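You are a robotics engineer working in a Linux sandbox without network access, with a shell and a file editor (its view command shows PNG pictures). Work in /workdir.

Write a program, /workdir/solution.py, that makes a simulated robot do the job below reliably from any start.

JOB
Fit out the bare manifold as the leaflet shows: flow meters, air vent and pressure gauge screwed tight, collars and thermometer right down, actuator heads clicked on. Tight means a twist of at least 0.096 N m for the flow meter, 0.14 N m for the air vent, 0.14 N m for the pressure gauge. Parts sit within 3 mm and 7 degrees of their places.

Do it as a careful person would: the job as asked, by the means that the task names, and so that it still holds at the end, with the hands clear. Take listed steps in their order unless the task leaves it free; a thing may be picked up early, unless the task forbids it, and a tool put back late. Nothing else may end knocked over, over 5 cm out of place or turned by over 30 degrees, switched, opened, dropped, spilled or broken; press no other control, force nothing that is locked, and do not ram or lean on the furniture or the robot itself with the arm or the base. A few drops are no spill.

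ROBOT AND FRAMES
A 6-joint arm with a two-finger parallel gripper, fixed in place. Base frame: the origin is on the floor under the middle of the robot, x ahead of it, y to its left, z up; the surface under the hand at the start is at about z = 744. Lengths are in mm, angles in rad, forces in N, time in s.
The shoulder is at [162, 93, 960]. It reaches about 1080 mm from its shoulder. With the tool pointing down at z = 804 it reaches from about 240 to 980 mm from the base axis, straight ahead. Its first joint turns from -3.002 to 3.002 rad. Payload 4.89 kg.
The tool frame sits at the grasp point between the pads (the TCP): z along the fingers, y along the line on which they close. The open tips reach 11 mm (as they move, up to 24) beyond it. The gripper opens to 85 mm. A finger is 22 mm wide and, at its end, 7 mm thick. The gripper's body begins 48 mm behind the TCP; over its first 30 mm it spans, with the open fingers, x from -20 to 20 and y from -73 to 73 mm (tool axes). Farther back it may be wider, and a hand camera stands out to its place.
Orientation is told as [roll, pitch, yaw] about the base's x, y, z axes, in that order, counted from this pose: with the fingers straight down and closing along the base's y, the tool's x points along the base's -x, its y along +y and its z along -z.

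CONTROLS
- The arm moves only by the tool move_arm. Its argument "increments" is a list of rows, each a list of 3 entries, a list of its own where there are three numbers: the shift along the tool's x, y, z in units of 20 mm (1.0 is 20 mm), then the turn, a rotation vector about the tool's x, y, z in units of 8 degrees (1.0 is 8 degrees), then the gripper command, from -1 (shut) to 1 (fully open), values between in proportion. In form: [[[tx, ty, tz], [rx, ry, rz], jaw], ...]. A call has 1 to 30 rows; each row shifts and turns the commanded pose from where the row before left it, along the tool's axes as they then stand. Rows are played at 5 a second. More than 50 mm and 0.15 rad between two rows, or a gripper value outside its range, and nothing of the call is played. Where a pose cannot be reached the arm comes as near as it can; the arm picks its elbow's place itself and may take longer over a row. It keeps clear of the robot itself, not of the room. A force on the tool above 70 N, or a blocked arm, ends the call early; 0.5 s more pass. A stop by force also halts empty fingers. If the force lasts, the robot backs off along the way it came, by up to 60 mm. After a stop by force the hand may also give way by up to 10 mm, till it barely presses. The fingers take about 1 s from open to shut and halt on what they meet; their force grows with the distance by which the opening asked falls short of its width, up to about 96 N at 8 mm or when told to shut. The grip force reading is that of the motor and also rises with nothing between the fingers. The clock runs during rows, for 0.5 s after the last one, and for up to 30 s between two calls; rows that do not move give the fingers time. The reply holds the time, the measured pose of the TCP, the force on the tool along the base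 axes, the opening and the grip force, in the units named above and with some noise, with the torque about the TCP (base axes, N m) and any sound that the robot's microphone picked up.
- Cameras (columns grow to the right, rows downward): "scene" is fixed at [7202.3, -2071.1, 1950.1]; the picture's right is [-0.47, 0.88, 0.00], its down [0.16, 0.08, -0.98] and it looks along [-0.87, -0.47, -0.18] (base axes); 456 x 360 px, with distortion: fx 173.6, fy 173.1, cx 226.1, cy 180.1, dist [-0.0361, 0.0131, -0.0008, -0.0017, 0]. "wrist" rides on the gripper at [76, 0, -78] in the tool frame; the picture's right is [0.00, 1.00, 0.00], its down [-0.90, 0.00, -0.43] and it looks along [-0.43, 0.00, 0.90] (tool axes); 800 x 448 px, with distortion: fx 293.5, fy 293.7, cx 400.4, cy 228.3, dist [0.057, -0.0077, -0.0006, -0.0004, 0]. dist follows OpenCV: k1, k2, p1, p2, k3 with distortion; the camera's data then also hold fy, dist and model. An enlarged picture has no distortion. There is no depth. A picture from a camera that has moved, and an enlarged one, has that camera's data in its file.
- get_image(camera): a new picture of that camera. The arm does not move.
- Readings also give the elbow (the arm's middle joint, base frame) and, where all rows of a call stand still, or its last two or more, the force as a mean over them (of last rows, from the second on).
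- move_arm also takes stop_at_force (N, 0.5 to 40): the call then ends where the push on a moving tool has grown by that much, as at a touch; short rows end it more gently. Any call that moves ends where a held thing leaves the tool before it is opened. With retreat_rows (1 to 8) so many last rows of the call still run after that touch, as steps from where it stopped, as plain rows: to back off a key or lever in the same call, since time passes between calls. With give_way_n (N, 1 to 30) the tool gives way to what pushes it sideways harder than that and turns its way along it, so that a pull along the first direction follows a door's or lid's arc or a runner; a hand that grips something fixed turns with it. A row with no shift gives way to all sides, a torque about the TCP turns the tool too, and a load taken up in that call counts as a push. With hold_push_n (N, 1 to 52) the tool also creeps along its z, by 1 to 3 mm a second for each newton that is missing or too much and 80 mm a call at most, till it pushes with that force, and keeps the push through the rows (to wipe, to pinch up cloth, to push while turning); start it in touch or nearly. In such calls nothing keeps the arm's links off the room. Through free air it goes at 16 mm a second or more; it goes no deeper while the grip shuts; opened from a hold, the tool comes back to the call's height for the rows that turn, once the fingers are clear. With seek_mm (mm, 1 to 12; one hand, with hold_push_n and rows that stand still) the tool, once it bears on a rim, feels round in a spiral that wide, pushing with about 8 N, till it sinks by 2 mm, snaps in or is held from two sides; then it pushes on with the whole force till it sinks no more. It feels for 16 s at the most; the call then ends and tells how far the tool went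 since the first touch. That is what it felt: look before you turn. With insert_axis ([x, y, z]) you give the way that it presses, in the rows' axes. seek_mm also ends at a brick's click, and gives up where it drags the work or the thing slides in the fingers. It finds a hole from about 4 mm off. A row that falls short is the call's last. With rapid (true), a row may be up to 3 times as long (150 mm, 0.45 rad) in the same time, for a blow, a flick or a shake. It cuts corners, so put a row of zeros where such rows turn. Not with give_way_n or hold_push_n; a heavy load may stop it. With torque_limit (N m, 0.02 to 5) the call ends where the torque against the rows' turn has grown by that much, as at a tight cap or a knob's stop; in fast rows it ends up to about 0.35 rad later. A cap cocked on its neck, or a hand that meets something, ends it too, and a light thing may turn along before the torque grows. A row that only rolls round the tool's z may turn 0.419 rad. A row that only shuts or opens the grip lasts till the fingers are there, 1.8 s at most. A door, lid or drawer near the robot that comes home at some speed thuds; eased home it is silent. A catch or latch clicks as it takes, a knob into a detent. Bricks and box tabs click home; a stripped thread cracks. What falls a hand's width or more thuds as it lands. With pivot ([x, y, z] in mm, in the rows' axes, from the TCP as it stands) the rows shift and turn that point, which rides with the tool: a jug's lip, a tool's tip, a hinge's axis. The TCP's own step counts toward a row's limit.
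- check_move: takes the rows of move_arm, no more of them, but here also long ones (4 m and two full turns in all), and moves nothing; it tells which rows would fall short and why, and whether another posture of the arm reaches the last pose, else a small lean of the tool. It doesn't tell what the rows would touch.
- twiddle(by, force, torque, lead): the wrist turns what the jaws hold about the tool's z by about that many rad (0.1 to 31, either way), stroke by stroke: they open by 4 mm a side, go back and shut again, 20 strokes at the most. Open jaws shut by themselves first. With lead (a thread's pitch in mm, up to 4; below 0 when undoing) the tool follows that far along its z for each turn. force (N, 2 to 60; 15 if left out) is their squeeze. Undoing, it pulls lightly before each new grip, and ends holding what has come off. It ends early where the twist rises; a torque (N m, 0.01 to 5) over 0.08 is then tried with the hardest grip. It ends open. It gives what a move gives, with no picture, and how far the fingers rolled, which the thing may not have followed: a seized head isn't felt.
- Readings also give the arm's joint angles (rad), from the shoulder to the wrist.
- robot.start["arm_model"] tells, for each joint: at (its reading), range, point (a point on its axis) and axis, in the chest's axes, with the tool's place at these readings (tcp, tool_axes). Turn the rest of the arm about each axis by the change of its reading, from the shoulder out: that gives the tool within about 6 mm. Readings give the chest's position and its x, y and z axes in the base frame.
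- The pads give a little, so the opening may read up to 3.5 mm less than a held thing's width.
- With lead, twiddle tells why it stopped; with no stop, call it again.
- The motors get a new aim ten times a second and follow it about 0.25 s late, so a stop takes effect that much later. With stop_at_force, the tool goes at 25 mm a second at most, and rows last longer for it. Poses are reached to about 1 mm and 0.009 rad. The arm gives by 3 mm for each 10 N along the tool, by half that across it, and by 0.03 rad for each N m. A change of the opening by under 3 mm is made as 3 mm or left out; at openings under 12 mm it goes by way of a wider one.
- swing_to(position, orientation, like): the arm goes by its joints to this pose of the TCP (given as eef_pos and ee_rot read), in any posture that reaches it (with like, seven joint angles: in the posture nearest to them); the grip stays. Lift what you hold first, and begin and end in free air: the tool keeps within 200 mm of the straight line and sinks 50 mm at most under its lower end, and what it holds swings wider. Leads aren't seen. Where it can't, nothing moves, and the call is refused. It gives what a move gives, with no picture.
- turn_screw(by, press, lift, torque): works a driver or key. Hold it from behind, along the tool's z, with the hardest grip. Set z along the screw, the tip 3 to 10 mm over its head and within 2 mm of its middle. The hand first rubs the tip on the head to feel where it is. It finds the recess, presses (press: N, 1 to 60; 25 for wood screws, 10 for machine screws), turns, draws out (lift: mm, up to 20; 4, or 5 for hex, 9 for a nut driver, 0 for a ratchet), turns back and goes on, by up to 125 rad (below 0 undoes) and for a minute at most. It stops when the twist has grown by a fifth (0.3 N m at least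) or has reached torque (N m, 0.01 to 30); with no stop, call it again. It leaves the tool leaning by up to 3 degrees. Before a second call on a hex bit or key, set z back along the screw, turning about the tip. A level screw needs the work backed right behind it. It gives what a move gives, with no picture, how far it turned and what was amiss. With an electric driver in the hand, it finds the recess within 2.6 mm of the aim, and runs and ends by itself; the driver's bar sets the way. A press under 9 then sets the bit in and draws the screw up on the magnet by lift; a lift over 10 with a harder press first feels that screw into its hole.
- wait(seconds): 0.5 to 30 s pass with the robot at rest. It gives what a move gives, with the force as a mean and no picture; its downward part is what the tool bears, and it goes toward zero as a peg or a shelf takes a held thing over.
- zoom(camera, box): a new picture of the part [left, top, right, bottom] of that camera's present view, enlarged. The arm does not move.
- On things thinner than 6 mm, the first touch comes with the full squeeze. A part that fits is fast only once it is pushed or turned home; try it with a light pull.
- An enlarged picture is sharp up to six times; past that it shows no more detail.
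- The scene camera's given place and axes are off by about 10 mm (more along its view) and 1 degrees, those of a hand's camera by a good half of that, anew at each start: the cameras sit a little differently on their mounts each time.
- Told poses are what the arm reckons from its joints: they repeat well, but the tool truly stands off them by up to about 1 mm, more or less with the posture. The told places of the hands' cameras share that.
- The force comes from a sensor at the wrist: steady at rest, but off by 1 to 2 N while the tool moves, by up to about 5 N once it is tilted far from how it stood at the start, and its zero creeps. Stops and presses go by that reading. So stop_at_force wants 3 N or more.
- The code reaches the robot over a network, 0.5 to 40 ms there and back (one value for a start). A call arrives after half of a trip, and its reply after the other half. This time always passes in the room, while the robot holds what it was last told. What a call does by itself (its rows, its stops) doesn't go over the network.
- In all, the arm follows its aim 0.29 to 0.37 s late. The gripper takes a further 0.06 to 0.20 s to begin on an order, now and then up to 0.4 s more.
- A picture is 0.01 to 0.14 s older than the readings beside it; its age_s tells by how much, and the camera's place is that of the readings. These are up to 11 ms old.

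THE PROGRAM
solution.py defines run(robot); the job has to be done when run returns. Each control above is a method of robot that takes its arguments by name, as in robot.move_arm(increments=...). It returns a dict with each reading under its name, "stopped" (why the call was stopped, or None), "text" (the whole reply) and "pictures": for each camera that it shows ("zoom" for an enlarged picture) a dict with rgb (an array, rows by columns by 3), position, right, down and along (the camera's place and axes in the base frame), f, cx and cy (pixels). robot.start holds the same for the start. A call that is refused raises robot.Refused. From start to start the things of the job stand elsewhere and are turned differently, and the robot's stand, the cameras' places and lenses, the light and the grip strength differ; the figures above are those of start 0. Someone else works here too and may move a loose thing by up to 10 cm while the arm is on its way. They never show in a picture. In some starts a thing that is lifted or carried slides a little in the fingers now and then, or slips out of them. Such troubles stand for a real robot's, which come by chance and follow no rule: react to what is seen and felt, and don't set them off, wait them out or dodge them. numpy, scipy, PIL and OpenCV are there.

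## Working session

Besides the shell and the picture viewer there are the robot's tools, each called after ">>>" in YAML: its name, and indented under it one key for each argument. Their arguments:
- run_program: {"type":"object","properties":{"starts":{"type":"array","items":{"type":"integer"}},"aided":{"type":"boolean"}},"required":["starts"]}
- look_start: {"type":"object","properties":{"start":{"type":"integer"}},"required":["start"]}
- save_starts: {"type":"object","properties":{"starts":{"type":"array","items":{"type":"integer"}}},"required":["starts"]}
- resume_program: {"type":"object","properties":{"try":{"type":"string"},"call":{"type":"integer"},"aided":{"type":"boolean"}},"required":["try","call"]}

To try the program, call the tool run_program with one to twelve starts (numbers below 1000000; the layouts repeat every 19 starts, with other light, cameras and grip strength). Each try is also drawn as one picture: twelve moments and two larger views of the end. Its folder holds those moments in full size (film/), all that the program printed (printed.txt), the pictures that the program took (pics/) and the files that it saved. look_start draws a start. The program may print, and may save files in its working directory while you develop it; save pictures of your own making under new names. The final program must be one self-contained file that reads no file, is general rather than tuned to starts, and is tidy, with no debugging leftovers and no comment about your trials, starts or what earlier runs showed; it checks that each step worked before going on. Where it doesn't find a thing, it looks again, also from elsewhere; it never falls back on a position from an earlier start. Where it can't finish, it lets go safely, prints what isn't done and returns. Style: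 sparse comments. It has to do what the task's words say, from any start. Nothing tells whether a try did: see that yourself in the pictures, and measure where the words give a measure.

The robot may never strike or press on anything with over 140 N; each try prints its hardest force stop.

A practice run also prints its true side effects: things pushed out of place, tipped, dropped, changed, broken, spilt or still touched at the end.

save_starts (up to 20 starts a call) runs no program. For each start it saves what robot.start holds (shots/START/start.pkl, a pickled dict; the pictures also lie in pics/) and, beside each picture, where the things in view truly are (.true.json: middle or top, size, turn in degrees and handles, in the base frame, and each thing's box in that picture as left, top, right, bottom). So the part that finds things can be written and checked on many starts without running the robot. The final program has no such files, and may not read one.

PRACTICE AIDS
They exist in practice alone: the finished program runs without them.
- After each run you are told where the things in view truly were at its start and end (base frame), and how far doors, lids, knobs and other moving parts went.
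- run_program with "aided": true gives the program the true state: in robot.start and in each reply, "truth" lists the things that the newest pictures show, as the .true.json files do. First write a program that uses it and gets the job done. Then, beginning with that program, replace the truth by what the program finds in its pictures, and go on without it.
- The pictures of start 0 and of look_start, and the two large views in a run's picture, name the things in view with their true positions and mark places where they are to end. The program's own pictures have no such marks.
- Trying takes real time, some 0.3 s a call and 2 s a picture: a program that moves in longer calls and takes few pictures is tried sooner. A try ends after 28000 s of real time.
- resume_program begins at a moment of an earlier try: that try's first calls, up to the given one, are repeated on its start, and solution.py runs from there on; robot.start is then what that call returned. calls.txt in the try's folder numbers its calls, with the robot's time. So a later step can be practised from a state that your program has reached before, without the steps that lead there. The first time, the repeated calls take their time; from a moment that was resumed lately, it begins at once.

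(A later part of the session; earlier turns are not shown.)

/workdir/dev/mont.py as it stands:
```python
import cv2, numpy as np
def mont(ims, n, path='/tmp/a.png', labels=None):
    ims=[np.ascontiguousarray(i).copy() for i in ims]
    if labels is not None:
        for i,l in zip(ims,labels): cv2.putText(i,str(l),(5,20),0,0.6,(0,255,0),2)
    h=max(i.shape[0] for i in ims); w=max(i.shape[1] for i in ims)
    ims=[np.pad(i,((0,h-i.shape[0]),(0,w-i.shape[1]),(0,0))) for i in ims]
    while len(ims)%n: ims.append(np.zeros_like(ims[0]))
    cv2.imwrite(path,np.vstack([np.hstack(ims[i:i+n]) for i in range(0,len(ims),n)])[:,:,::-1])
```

>>> run_program:
  starts: [34,35,36,37,4,14]
  aided: true

```text
start 34: the program ran to its end; ended at 107 s after 100 calls; force stops 0; side effects: none; picture: runs/012_start34/film.png
truly, at the start (base frame, mm): locking collar middle [773.0, 14.0, 739.0], turned -139.0 degrees; locking collar middle [847.0, -54.0, 739.0], turned -157.0 degrees; locking collar middle [907.0, -104.0, 739.0], turned -129.0 degrees; dial thermometer middle [485.0, -488.0, 752.0], turned -41.0 degrees; flow meter middle [688.0, -67.0, 791.0], turned -119.0 degrees; actuator head middle [330.0, -564.0, 753.0], turned -74.0 degrees; flow meter middle [749.0, -102.0, 791.0], turned -119.0 degrees; actuator head middle [464.0, -690.0, 753.0], turned 10.0 degrees; flow meter middle [811.0, -137.0, 791.0], turned -119.0 degrees; actuator head middle [647.0, -661.0, 753.0], turned 121.0 degrees; air vent middle [471.0, -551.0, 790.0], turned -135.0 degrees; pressure gauge middle [417.0, -496.0, 774.0], turned -135.0 degrees; gauge block middle [417.0, -496.0, 747.0], turned -45.0 degrees
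truly, at the end (base frame, mm): locking collar middle [773.0, 14.0, 739.0], turned -139.0 degrees; locking collar middle [847.0, -54.0, 739.0], turned -157.0 degrees; locking collar middle [907.0, -104.0, 739.0], turned -129.0 degrees; dial thermometer middle [485.0, -488.0, 752.0], turned -41.0 degrees; flow meter middle [688.0, -67.0, 791.0], turned -119.0 degrees; actuator head middle [330.0, -564.0, 753.0], turned -74.0 degrees; flow meter middle [749.0, -102.0, 791.0], turned -119.0 degrees; actuator head middle [464.0, -690.0, 753.0], turned 10.0 degrees; flow meter middle [811.0, -137.0, 791.0], turned -119.0 degrees; actuator head middle [647.0, -661.0, 753.0], turned 121.0 degrees; air vent middle [471.0, -551.0, 790.0], turned -135.0 degrees; pressure gauge middle [417.0, -496.0, 774.0], turned -135.0 degrees; flow meter block middle [749.0, -102.0, 747.0], turned -29.0 degrees
['locking collar', 'dial thermometer', 'flow meter', 'actuator head', 'air vent', 'pressure gauge', 'gauge block', 'flow meter block', 'leaflet'] 107.4

start 35: the program crashed; ended at 106 s after 100 calls; force stops 0; side effects: none; picture: runs/012_start35/film.png
truly, at the start (base frame, mm): locking collar middle [628.0, -17.0, 750.0], turned -107.0 degrees; locking collar middle [712.0, -137.0, 750.0], turned -167.0 degrees; locking collar middle [737.0, -196.0, 750.0], turned -139.0 degrees; dial thermometer middle [321.0, -312.0, 761.0], turned -158.0 degrees; flow meter middle [554.0, -156.0, 796.0], turned -126.0 degrees; actuator head middle [106.0, -441.0, 762.0], turned -58.0 degrees; flow meter middle [606.0, -193.0, 796.0], turned -126.0 degrees; actuator head middle [236.0, -576.0, 762.0], turned 44.0 degrees; flow meter middle [657.0, -230.0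, 796.0], turned -126.0 degrees; actuator head middle [359.0, -652.0, 769.0], turned -119.0 degrees; air vent middle [321.0, -555.0, 795.0], turned -132.0 degrees; pressure gauge middle [270.0, -508.0, 781.0], turned -132.0 degrees; gauge block middle [270.0, -508.0, 757.0], turned -42.0 degrees
truly, at the end (base frame, mm): locking collar middle [628.0, -17.0, 750.0], turned -107.0 degrees; locking collar middle [712.0, -137.0, 750.0], turned -167.0 degrees; locking collar middle [737.0, -196.0, 750.0], turned -139.0 degrees; dial thermometer middle [321.0, -312.0, 761.0], turned -158.0 degrees; flow meter middle [554.0, -156.0, 796.0], turned -126.0 degrees; actuator head middle [106.0, -441.0, 762.0], turned -58.0 degrees; flow meter middle [606.0, -193.0, 796.0], turned -126.0 degrees; actuator head middle [236.0, -576.0, 762.0], turned 44.0 degrees; flow meter middle [657.0, -230.0, 796.0], turned -126.0 degrees; actuator head middle [359.0, -652.0, 769.0], turned -119.0 degrees; air vent middle [321.0, -555.0, 795.0], turned -132.0 degrees; pressure gauge middle [270.0, -508.0, 781.0], turned -132.0 degrees; flow meter block middle [606.0, -193.0, 757.0], turned -36.0 degrees; leaflet middle [736.0, -466.0, 872.0], turned -156.0 degrees; leaflet middle [1109.0, -227.0, 872.0], turned 132.0 degrees
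Traceback (most recent call last):
  File "solution.py", line 122, in run
    aim(P, 280, az + d(50 if az < -0.7 else -20), d(15)); zoom(name, P, 55)
                                                          ~~~~^^^^^^^^^^^^^
  File "solution.py", line 99, in zoom
    keep(name, robot.zoom(camera='wrist', box=[int(max(0, x - w)), int(max(0, y - h)), int(min(800, x + w)), int(min(448, y + h))]))
               ~~~~~~~~~~^^^^^^^^^^^^^^^^^^^^^^^^^^^^^^^^^^^^^^^^^^^^^^^^^^^^^^^^^^^^^^^^^^^^^^^^^^^^^^^^^^^^^^^^^^^^^^^^^^^^^^^^^^
Refused: the box must be [left, top, right, bottom]

start 36: the program ran to its end; ended at 112 s after 101 calls; force stops 0; side effects: none; picture: runs/012_start36/film.png
truly, at the start (base frame, mm): locking collar middle [738.0, -173.0, 749.0], turned -105.0 degrees; locking collar middle [763.0, -262.0, 749.0], turned -168.0 degrees; locking collar middle [832.0, -286.0, 749.0], turned -144.0 degrees; dial thermometer middle [275.0, -553.0, 759.0], turned -107.0 degrees; flow meter middle [626.0, -235.0, 801.0], turned -133.0 degrees; actuator head middle [136.0, -645.0, 764.0], turned 175.0 degrees; flow meter middle [678.0, -283.0, 801.0], turned -133.0 degrees; actuator head middle [182.0, -760.0, 764.0], turned 111.0 degrees; flow meter middle [729.0, -332.0, 801.0], turned -133.0 degrees; actuator head middle [288.0, -916.0, 764.0], turned -84.0 degrees; air vent middle [354.0, -703.0, 800.0], turned -139.0 degrees; pressure gauge middle [304.0, -644.0, 784.0], turned -139.0 degrees; flow meter block middle [678.0, -283.0, 758.0], turned -43.0 degrees
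truly, at the end (base frame, mm): locking collar middle [738.0, -173.0, 749.0], turned -105.0 degrees; locking collar middle [763.0, -262.0, 749.0], turned -168.0 degrees; locking collar middle [832.0, -286.0, 749.0], turned -144.0 degrees; dial thermometer middle [275.0, -553.0, 759.0], turned -107.0 degrees; flow meter middle [626.0, -235.0, 801.0], turned -133.0 degrees; actuator head middle [136.0, -645.0, 764.0], turned 175.0 degrees; flow meter middle [678.0, -283.0, 801.0], turned -133.0 degrees; actuator head middle [182.0, -760.0, 764.0], turned 111.0 degrees; flow meter middle [729.0, -332.0, 801.0], turned -133.0 degrees; actuator head middle [288.0, -916.0, 764.0], turned -84.0 degrees; air vent middle [354.0, -703.0, 800.0], turned -139.0 degrees; pressure gauge middle [304.0, -644.0, 784.0], turned -139.0 degrees; flow meter block middle [678.0, -283.0, 758.0], turned -43.0 degrees
['locking collar', 'dial thermometer', 'flow meter', 'actuator head', 'air vent', 'pressure gauge', 'flow meter block', 'leaflet', 'gauge block'] 111.7

start 37: the program ran to its end; ended at 105 s after 100 calls; force stops 0; side effects: none; picture: runs/012_start37/film.png
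truly, at the start (base frame, mm): locking collar middle [696.0, -130.0, 753.0], turned -119.0 degrees; locking collar middle [786.0, -200.0, 753.0], turned -110.0 degrees; locking collar middle [779.0, -292.0, 753.0], turned -133.0 degrees; dial thermometer middle [266.0, -552.0, 770.0], turned -128.0 degrees; flow meter middle [627.0, -147.0, 800.0], turned -149.0 degrees; actuator head middle [161.0, -530.0, 766.0], turned 86.0 degrees; flow meter middle [660.0, -202.0, 800.0], turned -149.0 degrees; actuator head middle [274.0, -739.0, 766.0], turned -116.0 degrees; flow meter middle [693.0, -257.0, 800.0], turned -149.0 degrees; actuator head middle [525.0, -709.0, 766.0], turned 93.0 degrees; air vent middle [376.0, -638.0, 799.0], turned -128.0 degrees; pressure gauge middle [321.0, -595.0, 784.0], turned -128.0 degrees; flow meter block middle [660.0, -202.0, 760.0], turned -59.0 degrees
truly, at the end (base frame, mm): locking collar middle [696.0, -130.0, 753.0], turned -119.0 degrees; locking collar middle [786.0, -200.0, 753.0], turned -110.0 degrees; locking collar middle [779.0, -292.0, 753.0], turned -133.0 degrees; dial thermometer middle [266.0, -552.0, 770.0], turned -128.0 degrees; flow meter middle [627.0, -147.0, 800.0], turned -149.0 degrees; actuator head middle [161.0, -530.0, 766.0], turned 86.0 degrees; flow meter middle [660.0, -202.0, 800.0], turned -149.0 degrees; actuator head middle [274.0, -739.0, 766.0], turned -116.0 degrees; flow meter middle [693.0, -257.0, 800.0], turned -149.0 degrees; actuator head middle [525.0, -709.0, 766.0], turned 93.0 degrees; air vent middle [376.0, -638.0, 799.0], turned -128.0 degrees; pressure gauge middle [321.0, -595.0, 784.0], turned -128.0 degrees; flow meter block middle [660.0, -202.0, 760.0],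 turned -59.0 degrees
['locking collar', 'dial thermometer', 'flow meter', 'actuator head', 'air vent', 'pressure gauge', 'flow meter block', 'leaflet', 'gauge block'] 105.4

start 4: the program ran to its end; ended at 107 s after 100 calls; force stops 0; side effects: none; picture: runs/012_start4/film.png
truly, at the start (base frame, mm): locking collar middle [759.0, 50.0, 749.0], turned -117.0 degrees; locking collar middle [780.0, -38.0, 749.0], turned -150.0 degrees; locking collar middle [841.0, -59.0, 749.0], turned -114.0 degrees; dial thermometer middle [376.0, -398.0, 754.0], turned -175.0 degrees; flow meter middle [668.0, -50.0, 801.0], turned -124.0 degrees; flow meter middle [726.0, -90.0, 801.0], turned -124.0 degrees; flow meter middle [785.0, -129.0, 801.0], turned -124.0 degrees; air vent middle [490.0, -554.0, 800.0], turned -126.0 degrees; pressure gauge middle [428.0, -509.0, 784.0], turned -126.0 degrees; flow meter block middle [726.0, -90.0, 758.0], turned -34.0 degrees
truly, at the end (base frame, mm): locking collar middle [780.0, -38.0, 749.0], turned -150.0 degrees; locking collar middle [841.0, -59.0, 749.0], turned -114.0 degrees; flow meter middle [726.0, -90.0, 801.0], turned -124.0 degrees; flow meter middle [785.0, -129.0, 801.0], turned -124.0 degrees; flow meter block middle [726.0, -90.0, 758.0], turned -34.0 degrees; leaflet middle [903.0, -343.0, 872.0], turned -156.0 degrees; leaflet middle [1197.0, -59.0, 872.0], turned 139.0 degrees; oak edging middle [1133.0, 187.0, 749.0], turned 139.0 degrees
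['locking collar', 'dial thermometer', 'flow meter', 'actuator head', 'pressure gauge', 'flow meter block', 'leaflet', 'air vent', 'gauge block'] 106.7

start 14: the program ran to its end; ended at 107 s after 100 calls; force stops 0; side effects: none; picture: runs/012_start14/film.png
truly, at the start (base frame, mm): locking collar middle [734.0, -144.0, 754.0], turned -109.0 degrees; locking collar middle [828.0, -172.0, 754.0], turned -115.0 degrees; dial thermometer middle [324.0, -531.0, 759.0], turned 151.0 degrees; actuator head middle [217.0, -505.0, 768.0], turned 62.0 degrees; flow meter middle [679.0, -204.0, 805.0], turned -125.0 degrees; actuator head middle [226.0, -612.0, 768.0], turned -54.0 degrees; flow meter middle [737.0, -245.0, 805.0], turned -125.0 degrees; actuator head middle [314.0, -724.0, 768.0], turned 174.0 degrees; air vent middle [423.0, -649.0, 804.0], turned -124.0 degrees; pressure gauge middle [359.0, -606.0, 789.0], turned -124.0 degrees; gauge block middle [359.0, -606.0, 762.0], turned -34.0 degrees
truly, at the end (base frame, mm): locking collar middle [728.0, -71.0, 754.0], turned -129.0 degrees; locking collar middle [734.0, -144.0, 754.0], turned -109.0 degrees; locking collar middle [828.0, -172.0, 754.0], turned -115.0 degrees; flow meter middle [621.0, -164.0, 805.0], turned -125.0 degrees; flow meter middle [679.0, -204.0, 805.0], turned -125.0 degrees; flow meter middle [737.0, -245.0, 805.0], turned -125.0 degrees; flow meter block middle [679.0, -204.0, 762.0], turned -35.0 degrees; leaflet middle [864.0, -460.0, 880.0], turned -161.0 degrees
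['locking collar', 'dial thermometer', 'flow meter', 'actuator head', 'air vent', 'pressure gauge', 'gauge block', 'flow meter block', 'leaflet'] 106.8
```

```bash
df -h /workdir | tail -1
```

```text
/dev/vda        252G  2.4G   79G   3% /
```

```bash
cd /workdir && tail -n 14 runs/012_start35/calls.txt | cut -c1-250; ls runs/012_start35/pics | tail -8; cat runs/012_start35/pics/$(ls runs/012_start35/pics | grep json | tail -1)
```

```text
86 93.5 s wait
87 93.5 s zoom
88 96.1 s move_arm
89 97.7 s move_arm
90 98.7 s wait
91 98.7 s zoom
92 100.2 s move_arm
93 101.2 s wait
94 101.2 s zoom
95 103.0 s move_arm
96 104.0 s wait
97 104.0 s zoom
98 105.5 s move_arm
99 106.5 s wait
102_zoom.json
102_zoom.png
107_zoom.json
107_zoom.png
111_zoom.json
111_zoom.png
114_zoom.json
114_zoom.png
{"position": [698.7, -179.8, 1018.8], "right": [0.2764, 0.9584, 0.072], "down": [0.9162, -0.2855, 0.2811], "along": [0.2899, -0.0117, -0.957], "f": 1008.9, "cx": -78.9, "cy": 763.3, "age_s": 0.115}
```

View /workdir/runs/012_start35/film.png

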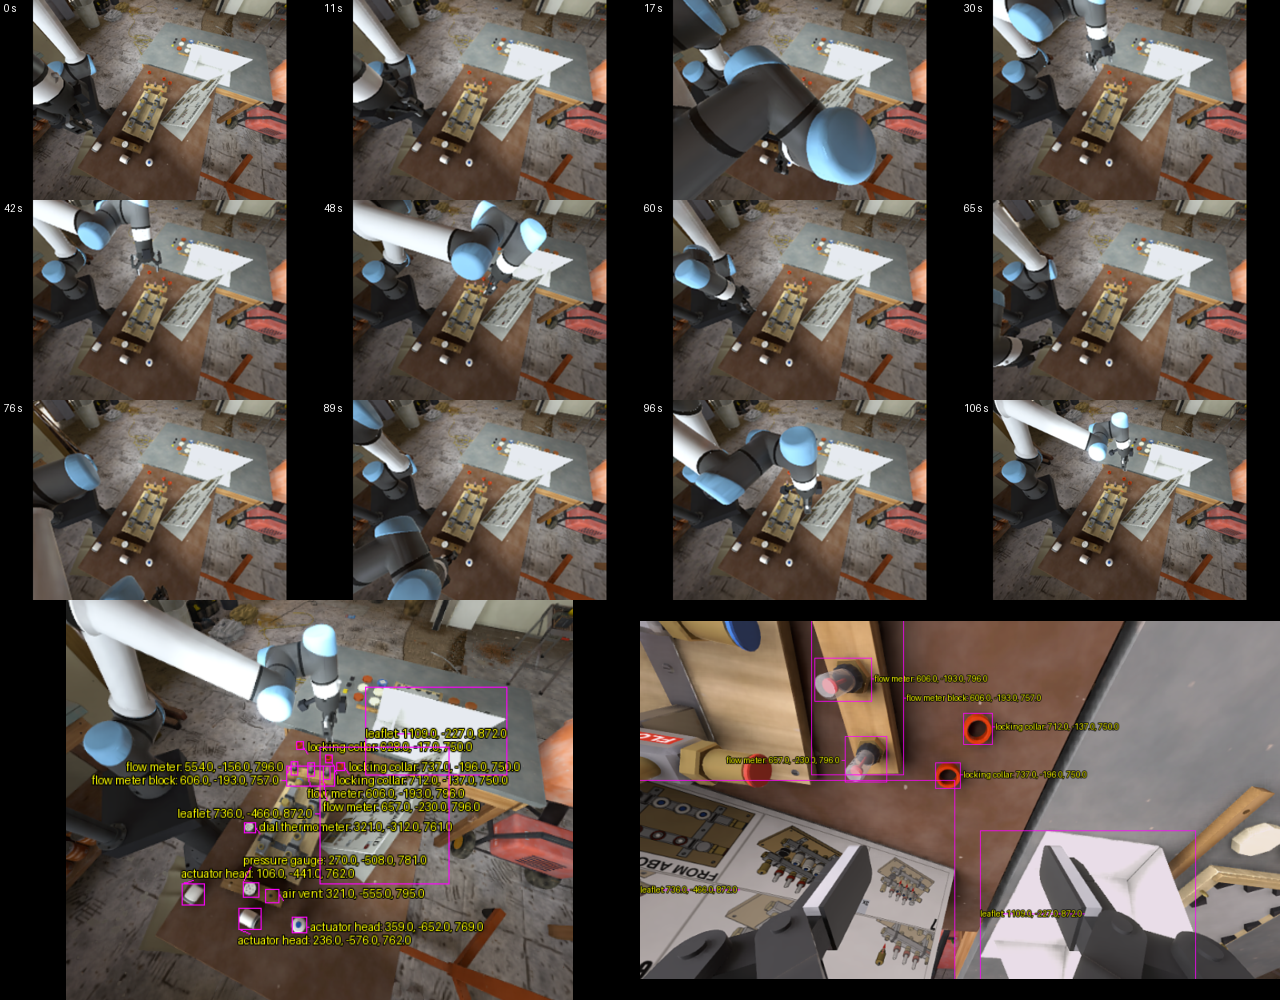

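```bash
cd /workdir/dev && cat > data.py <<'EOF'
import pickle, glob, cv2, numpy as np
from mont import mont
np.set_printoptions(precision=2, suppress=True, linewidth=200)
SETS = {int(f.split('start')[1].split('/')[0]): f for f in sorted(glob.glob('/workdir/runs/01[0-3]_start*/log.pkl'))}
def load(n):
    L = pickle.load(open(SETS.get(n, n), 'rb'))
    for l in L:
        if 'pic' in l: l['pic']['rgb'] = cv2.imdecode(l['pic']['rgb'], 1)
    return L
def truth(L):
    out = []
    for l in L[1:]:
        for t in l.get('truth') or []:
            out = [u for u in out if u['name'] != t['name'] or np.linalg.norm(np.array(u['centre']) - t['centre']) > 25] + [t]
    return out
EOF
python -c "
from data import *
ims=[];lab=[]
for n in sorted(SETS):
    L=load(n)
    for name,k in (('dial thermometer',1),('air vent',1),('flow meter',1),('actuator head',1)):
        l=[l for l in L if l['name']==name][k]
        im=l['pic']['rgb']; ims.append(cv2.resize(im[::-1,::-1][:,176:624],(160,160),interpolation=cv2.INTER_AREA)); lab.append(n)
mont(ims,12,'/tmp/a.png',lab)
"
```

```text
Traceback (most recent call last):
  File "<string>", line 7, in <module>
    l=[l for l in L if l['name']==name][k]
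      ~~~~~~~~~~~~~~~~~~~~~~~~~~~~~~~~~^^^
IndexError: list index out of range
```

View /tmp/a.png

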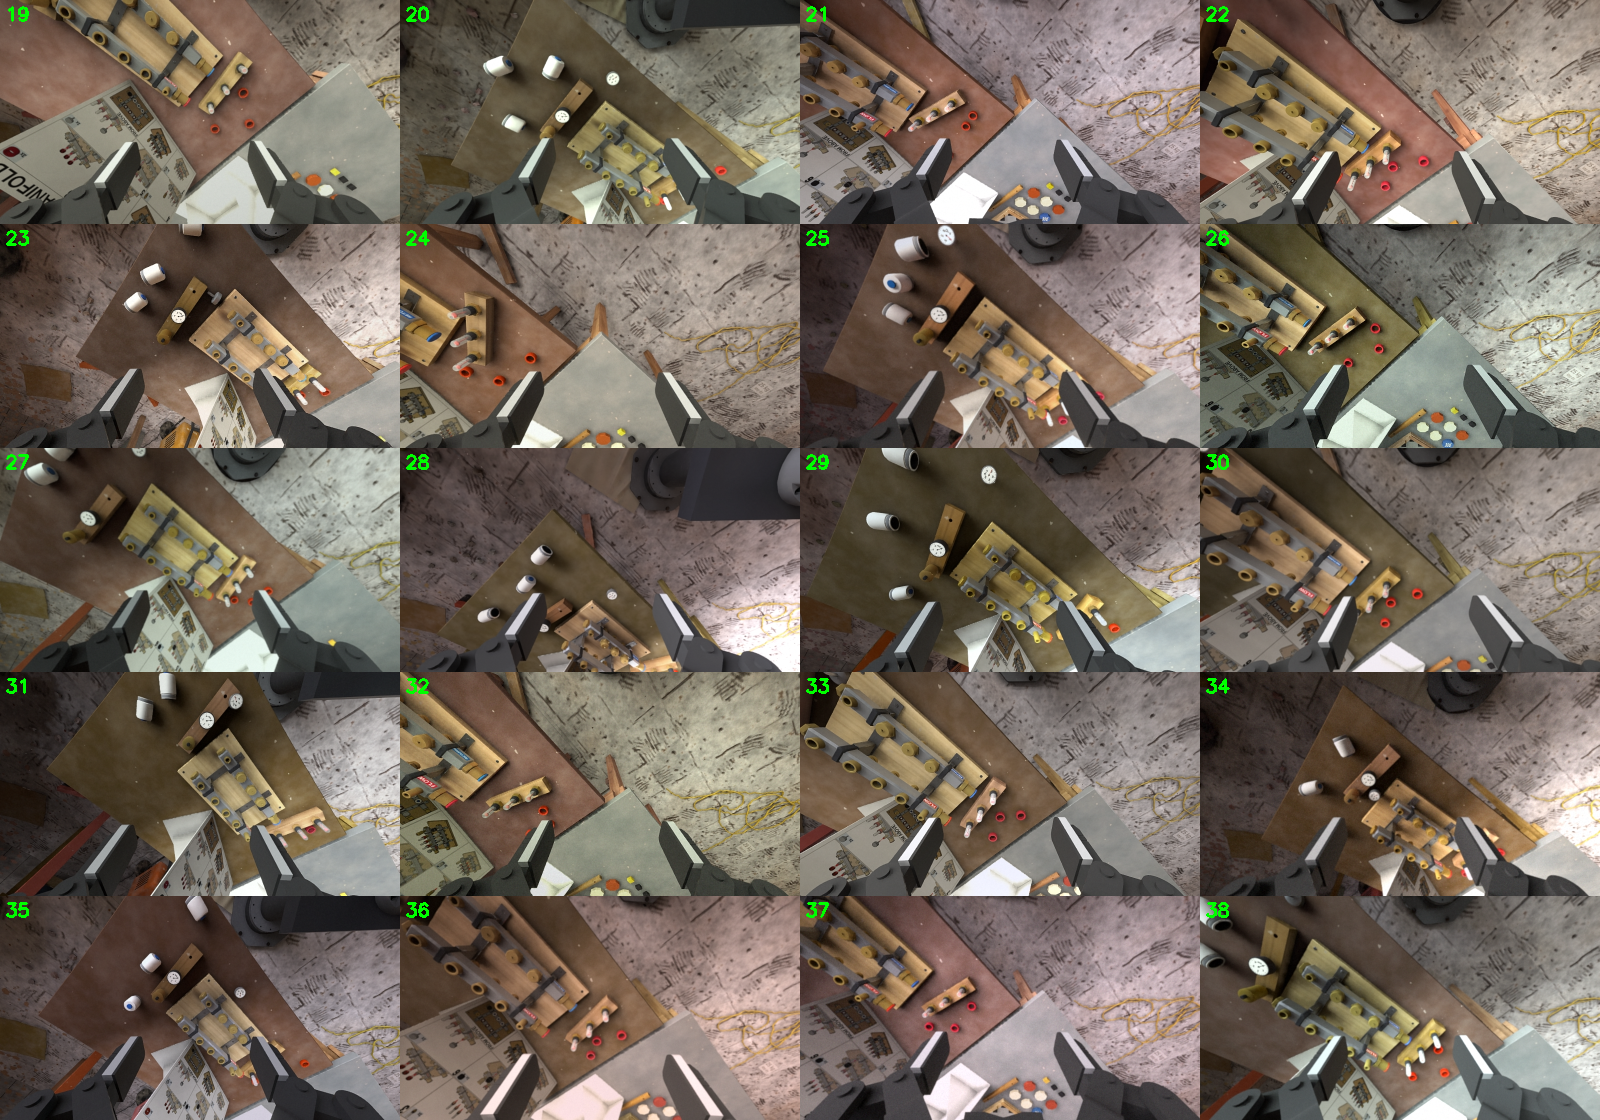

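```bash
cd /workdir/dev && rm /tmp/a.png; python -c "
from data import *
ims=[];lab=[]
for n in sorted(SETS):
    L=load(n)
    for name,k in (('thermometer',1),('air vent',1),('flow meter',1),('actuator head',1)):
        l=[l for l in L if l['name']==name][k]
        im=l['pic']['rgb']; ims.append(cv2.resize(im[::-1,::-1][:,176:624],(130,130),interpolation=cv2.INTER_AREA)); lab.append(n)
mont(ims,12,'/tmp/a.png',lab)
"
```

```text
(no output)
```

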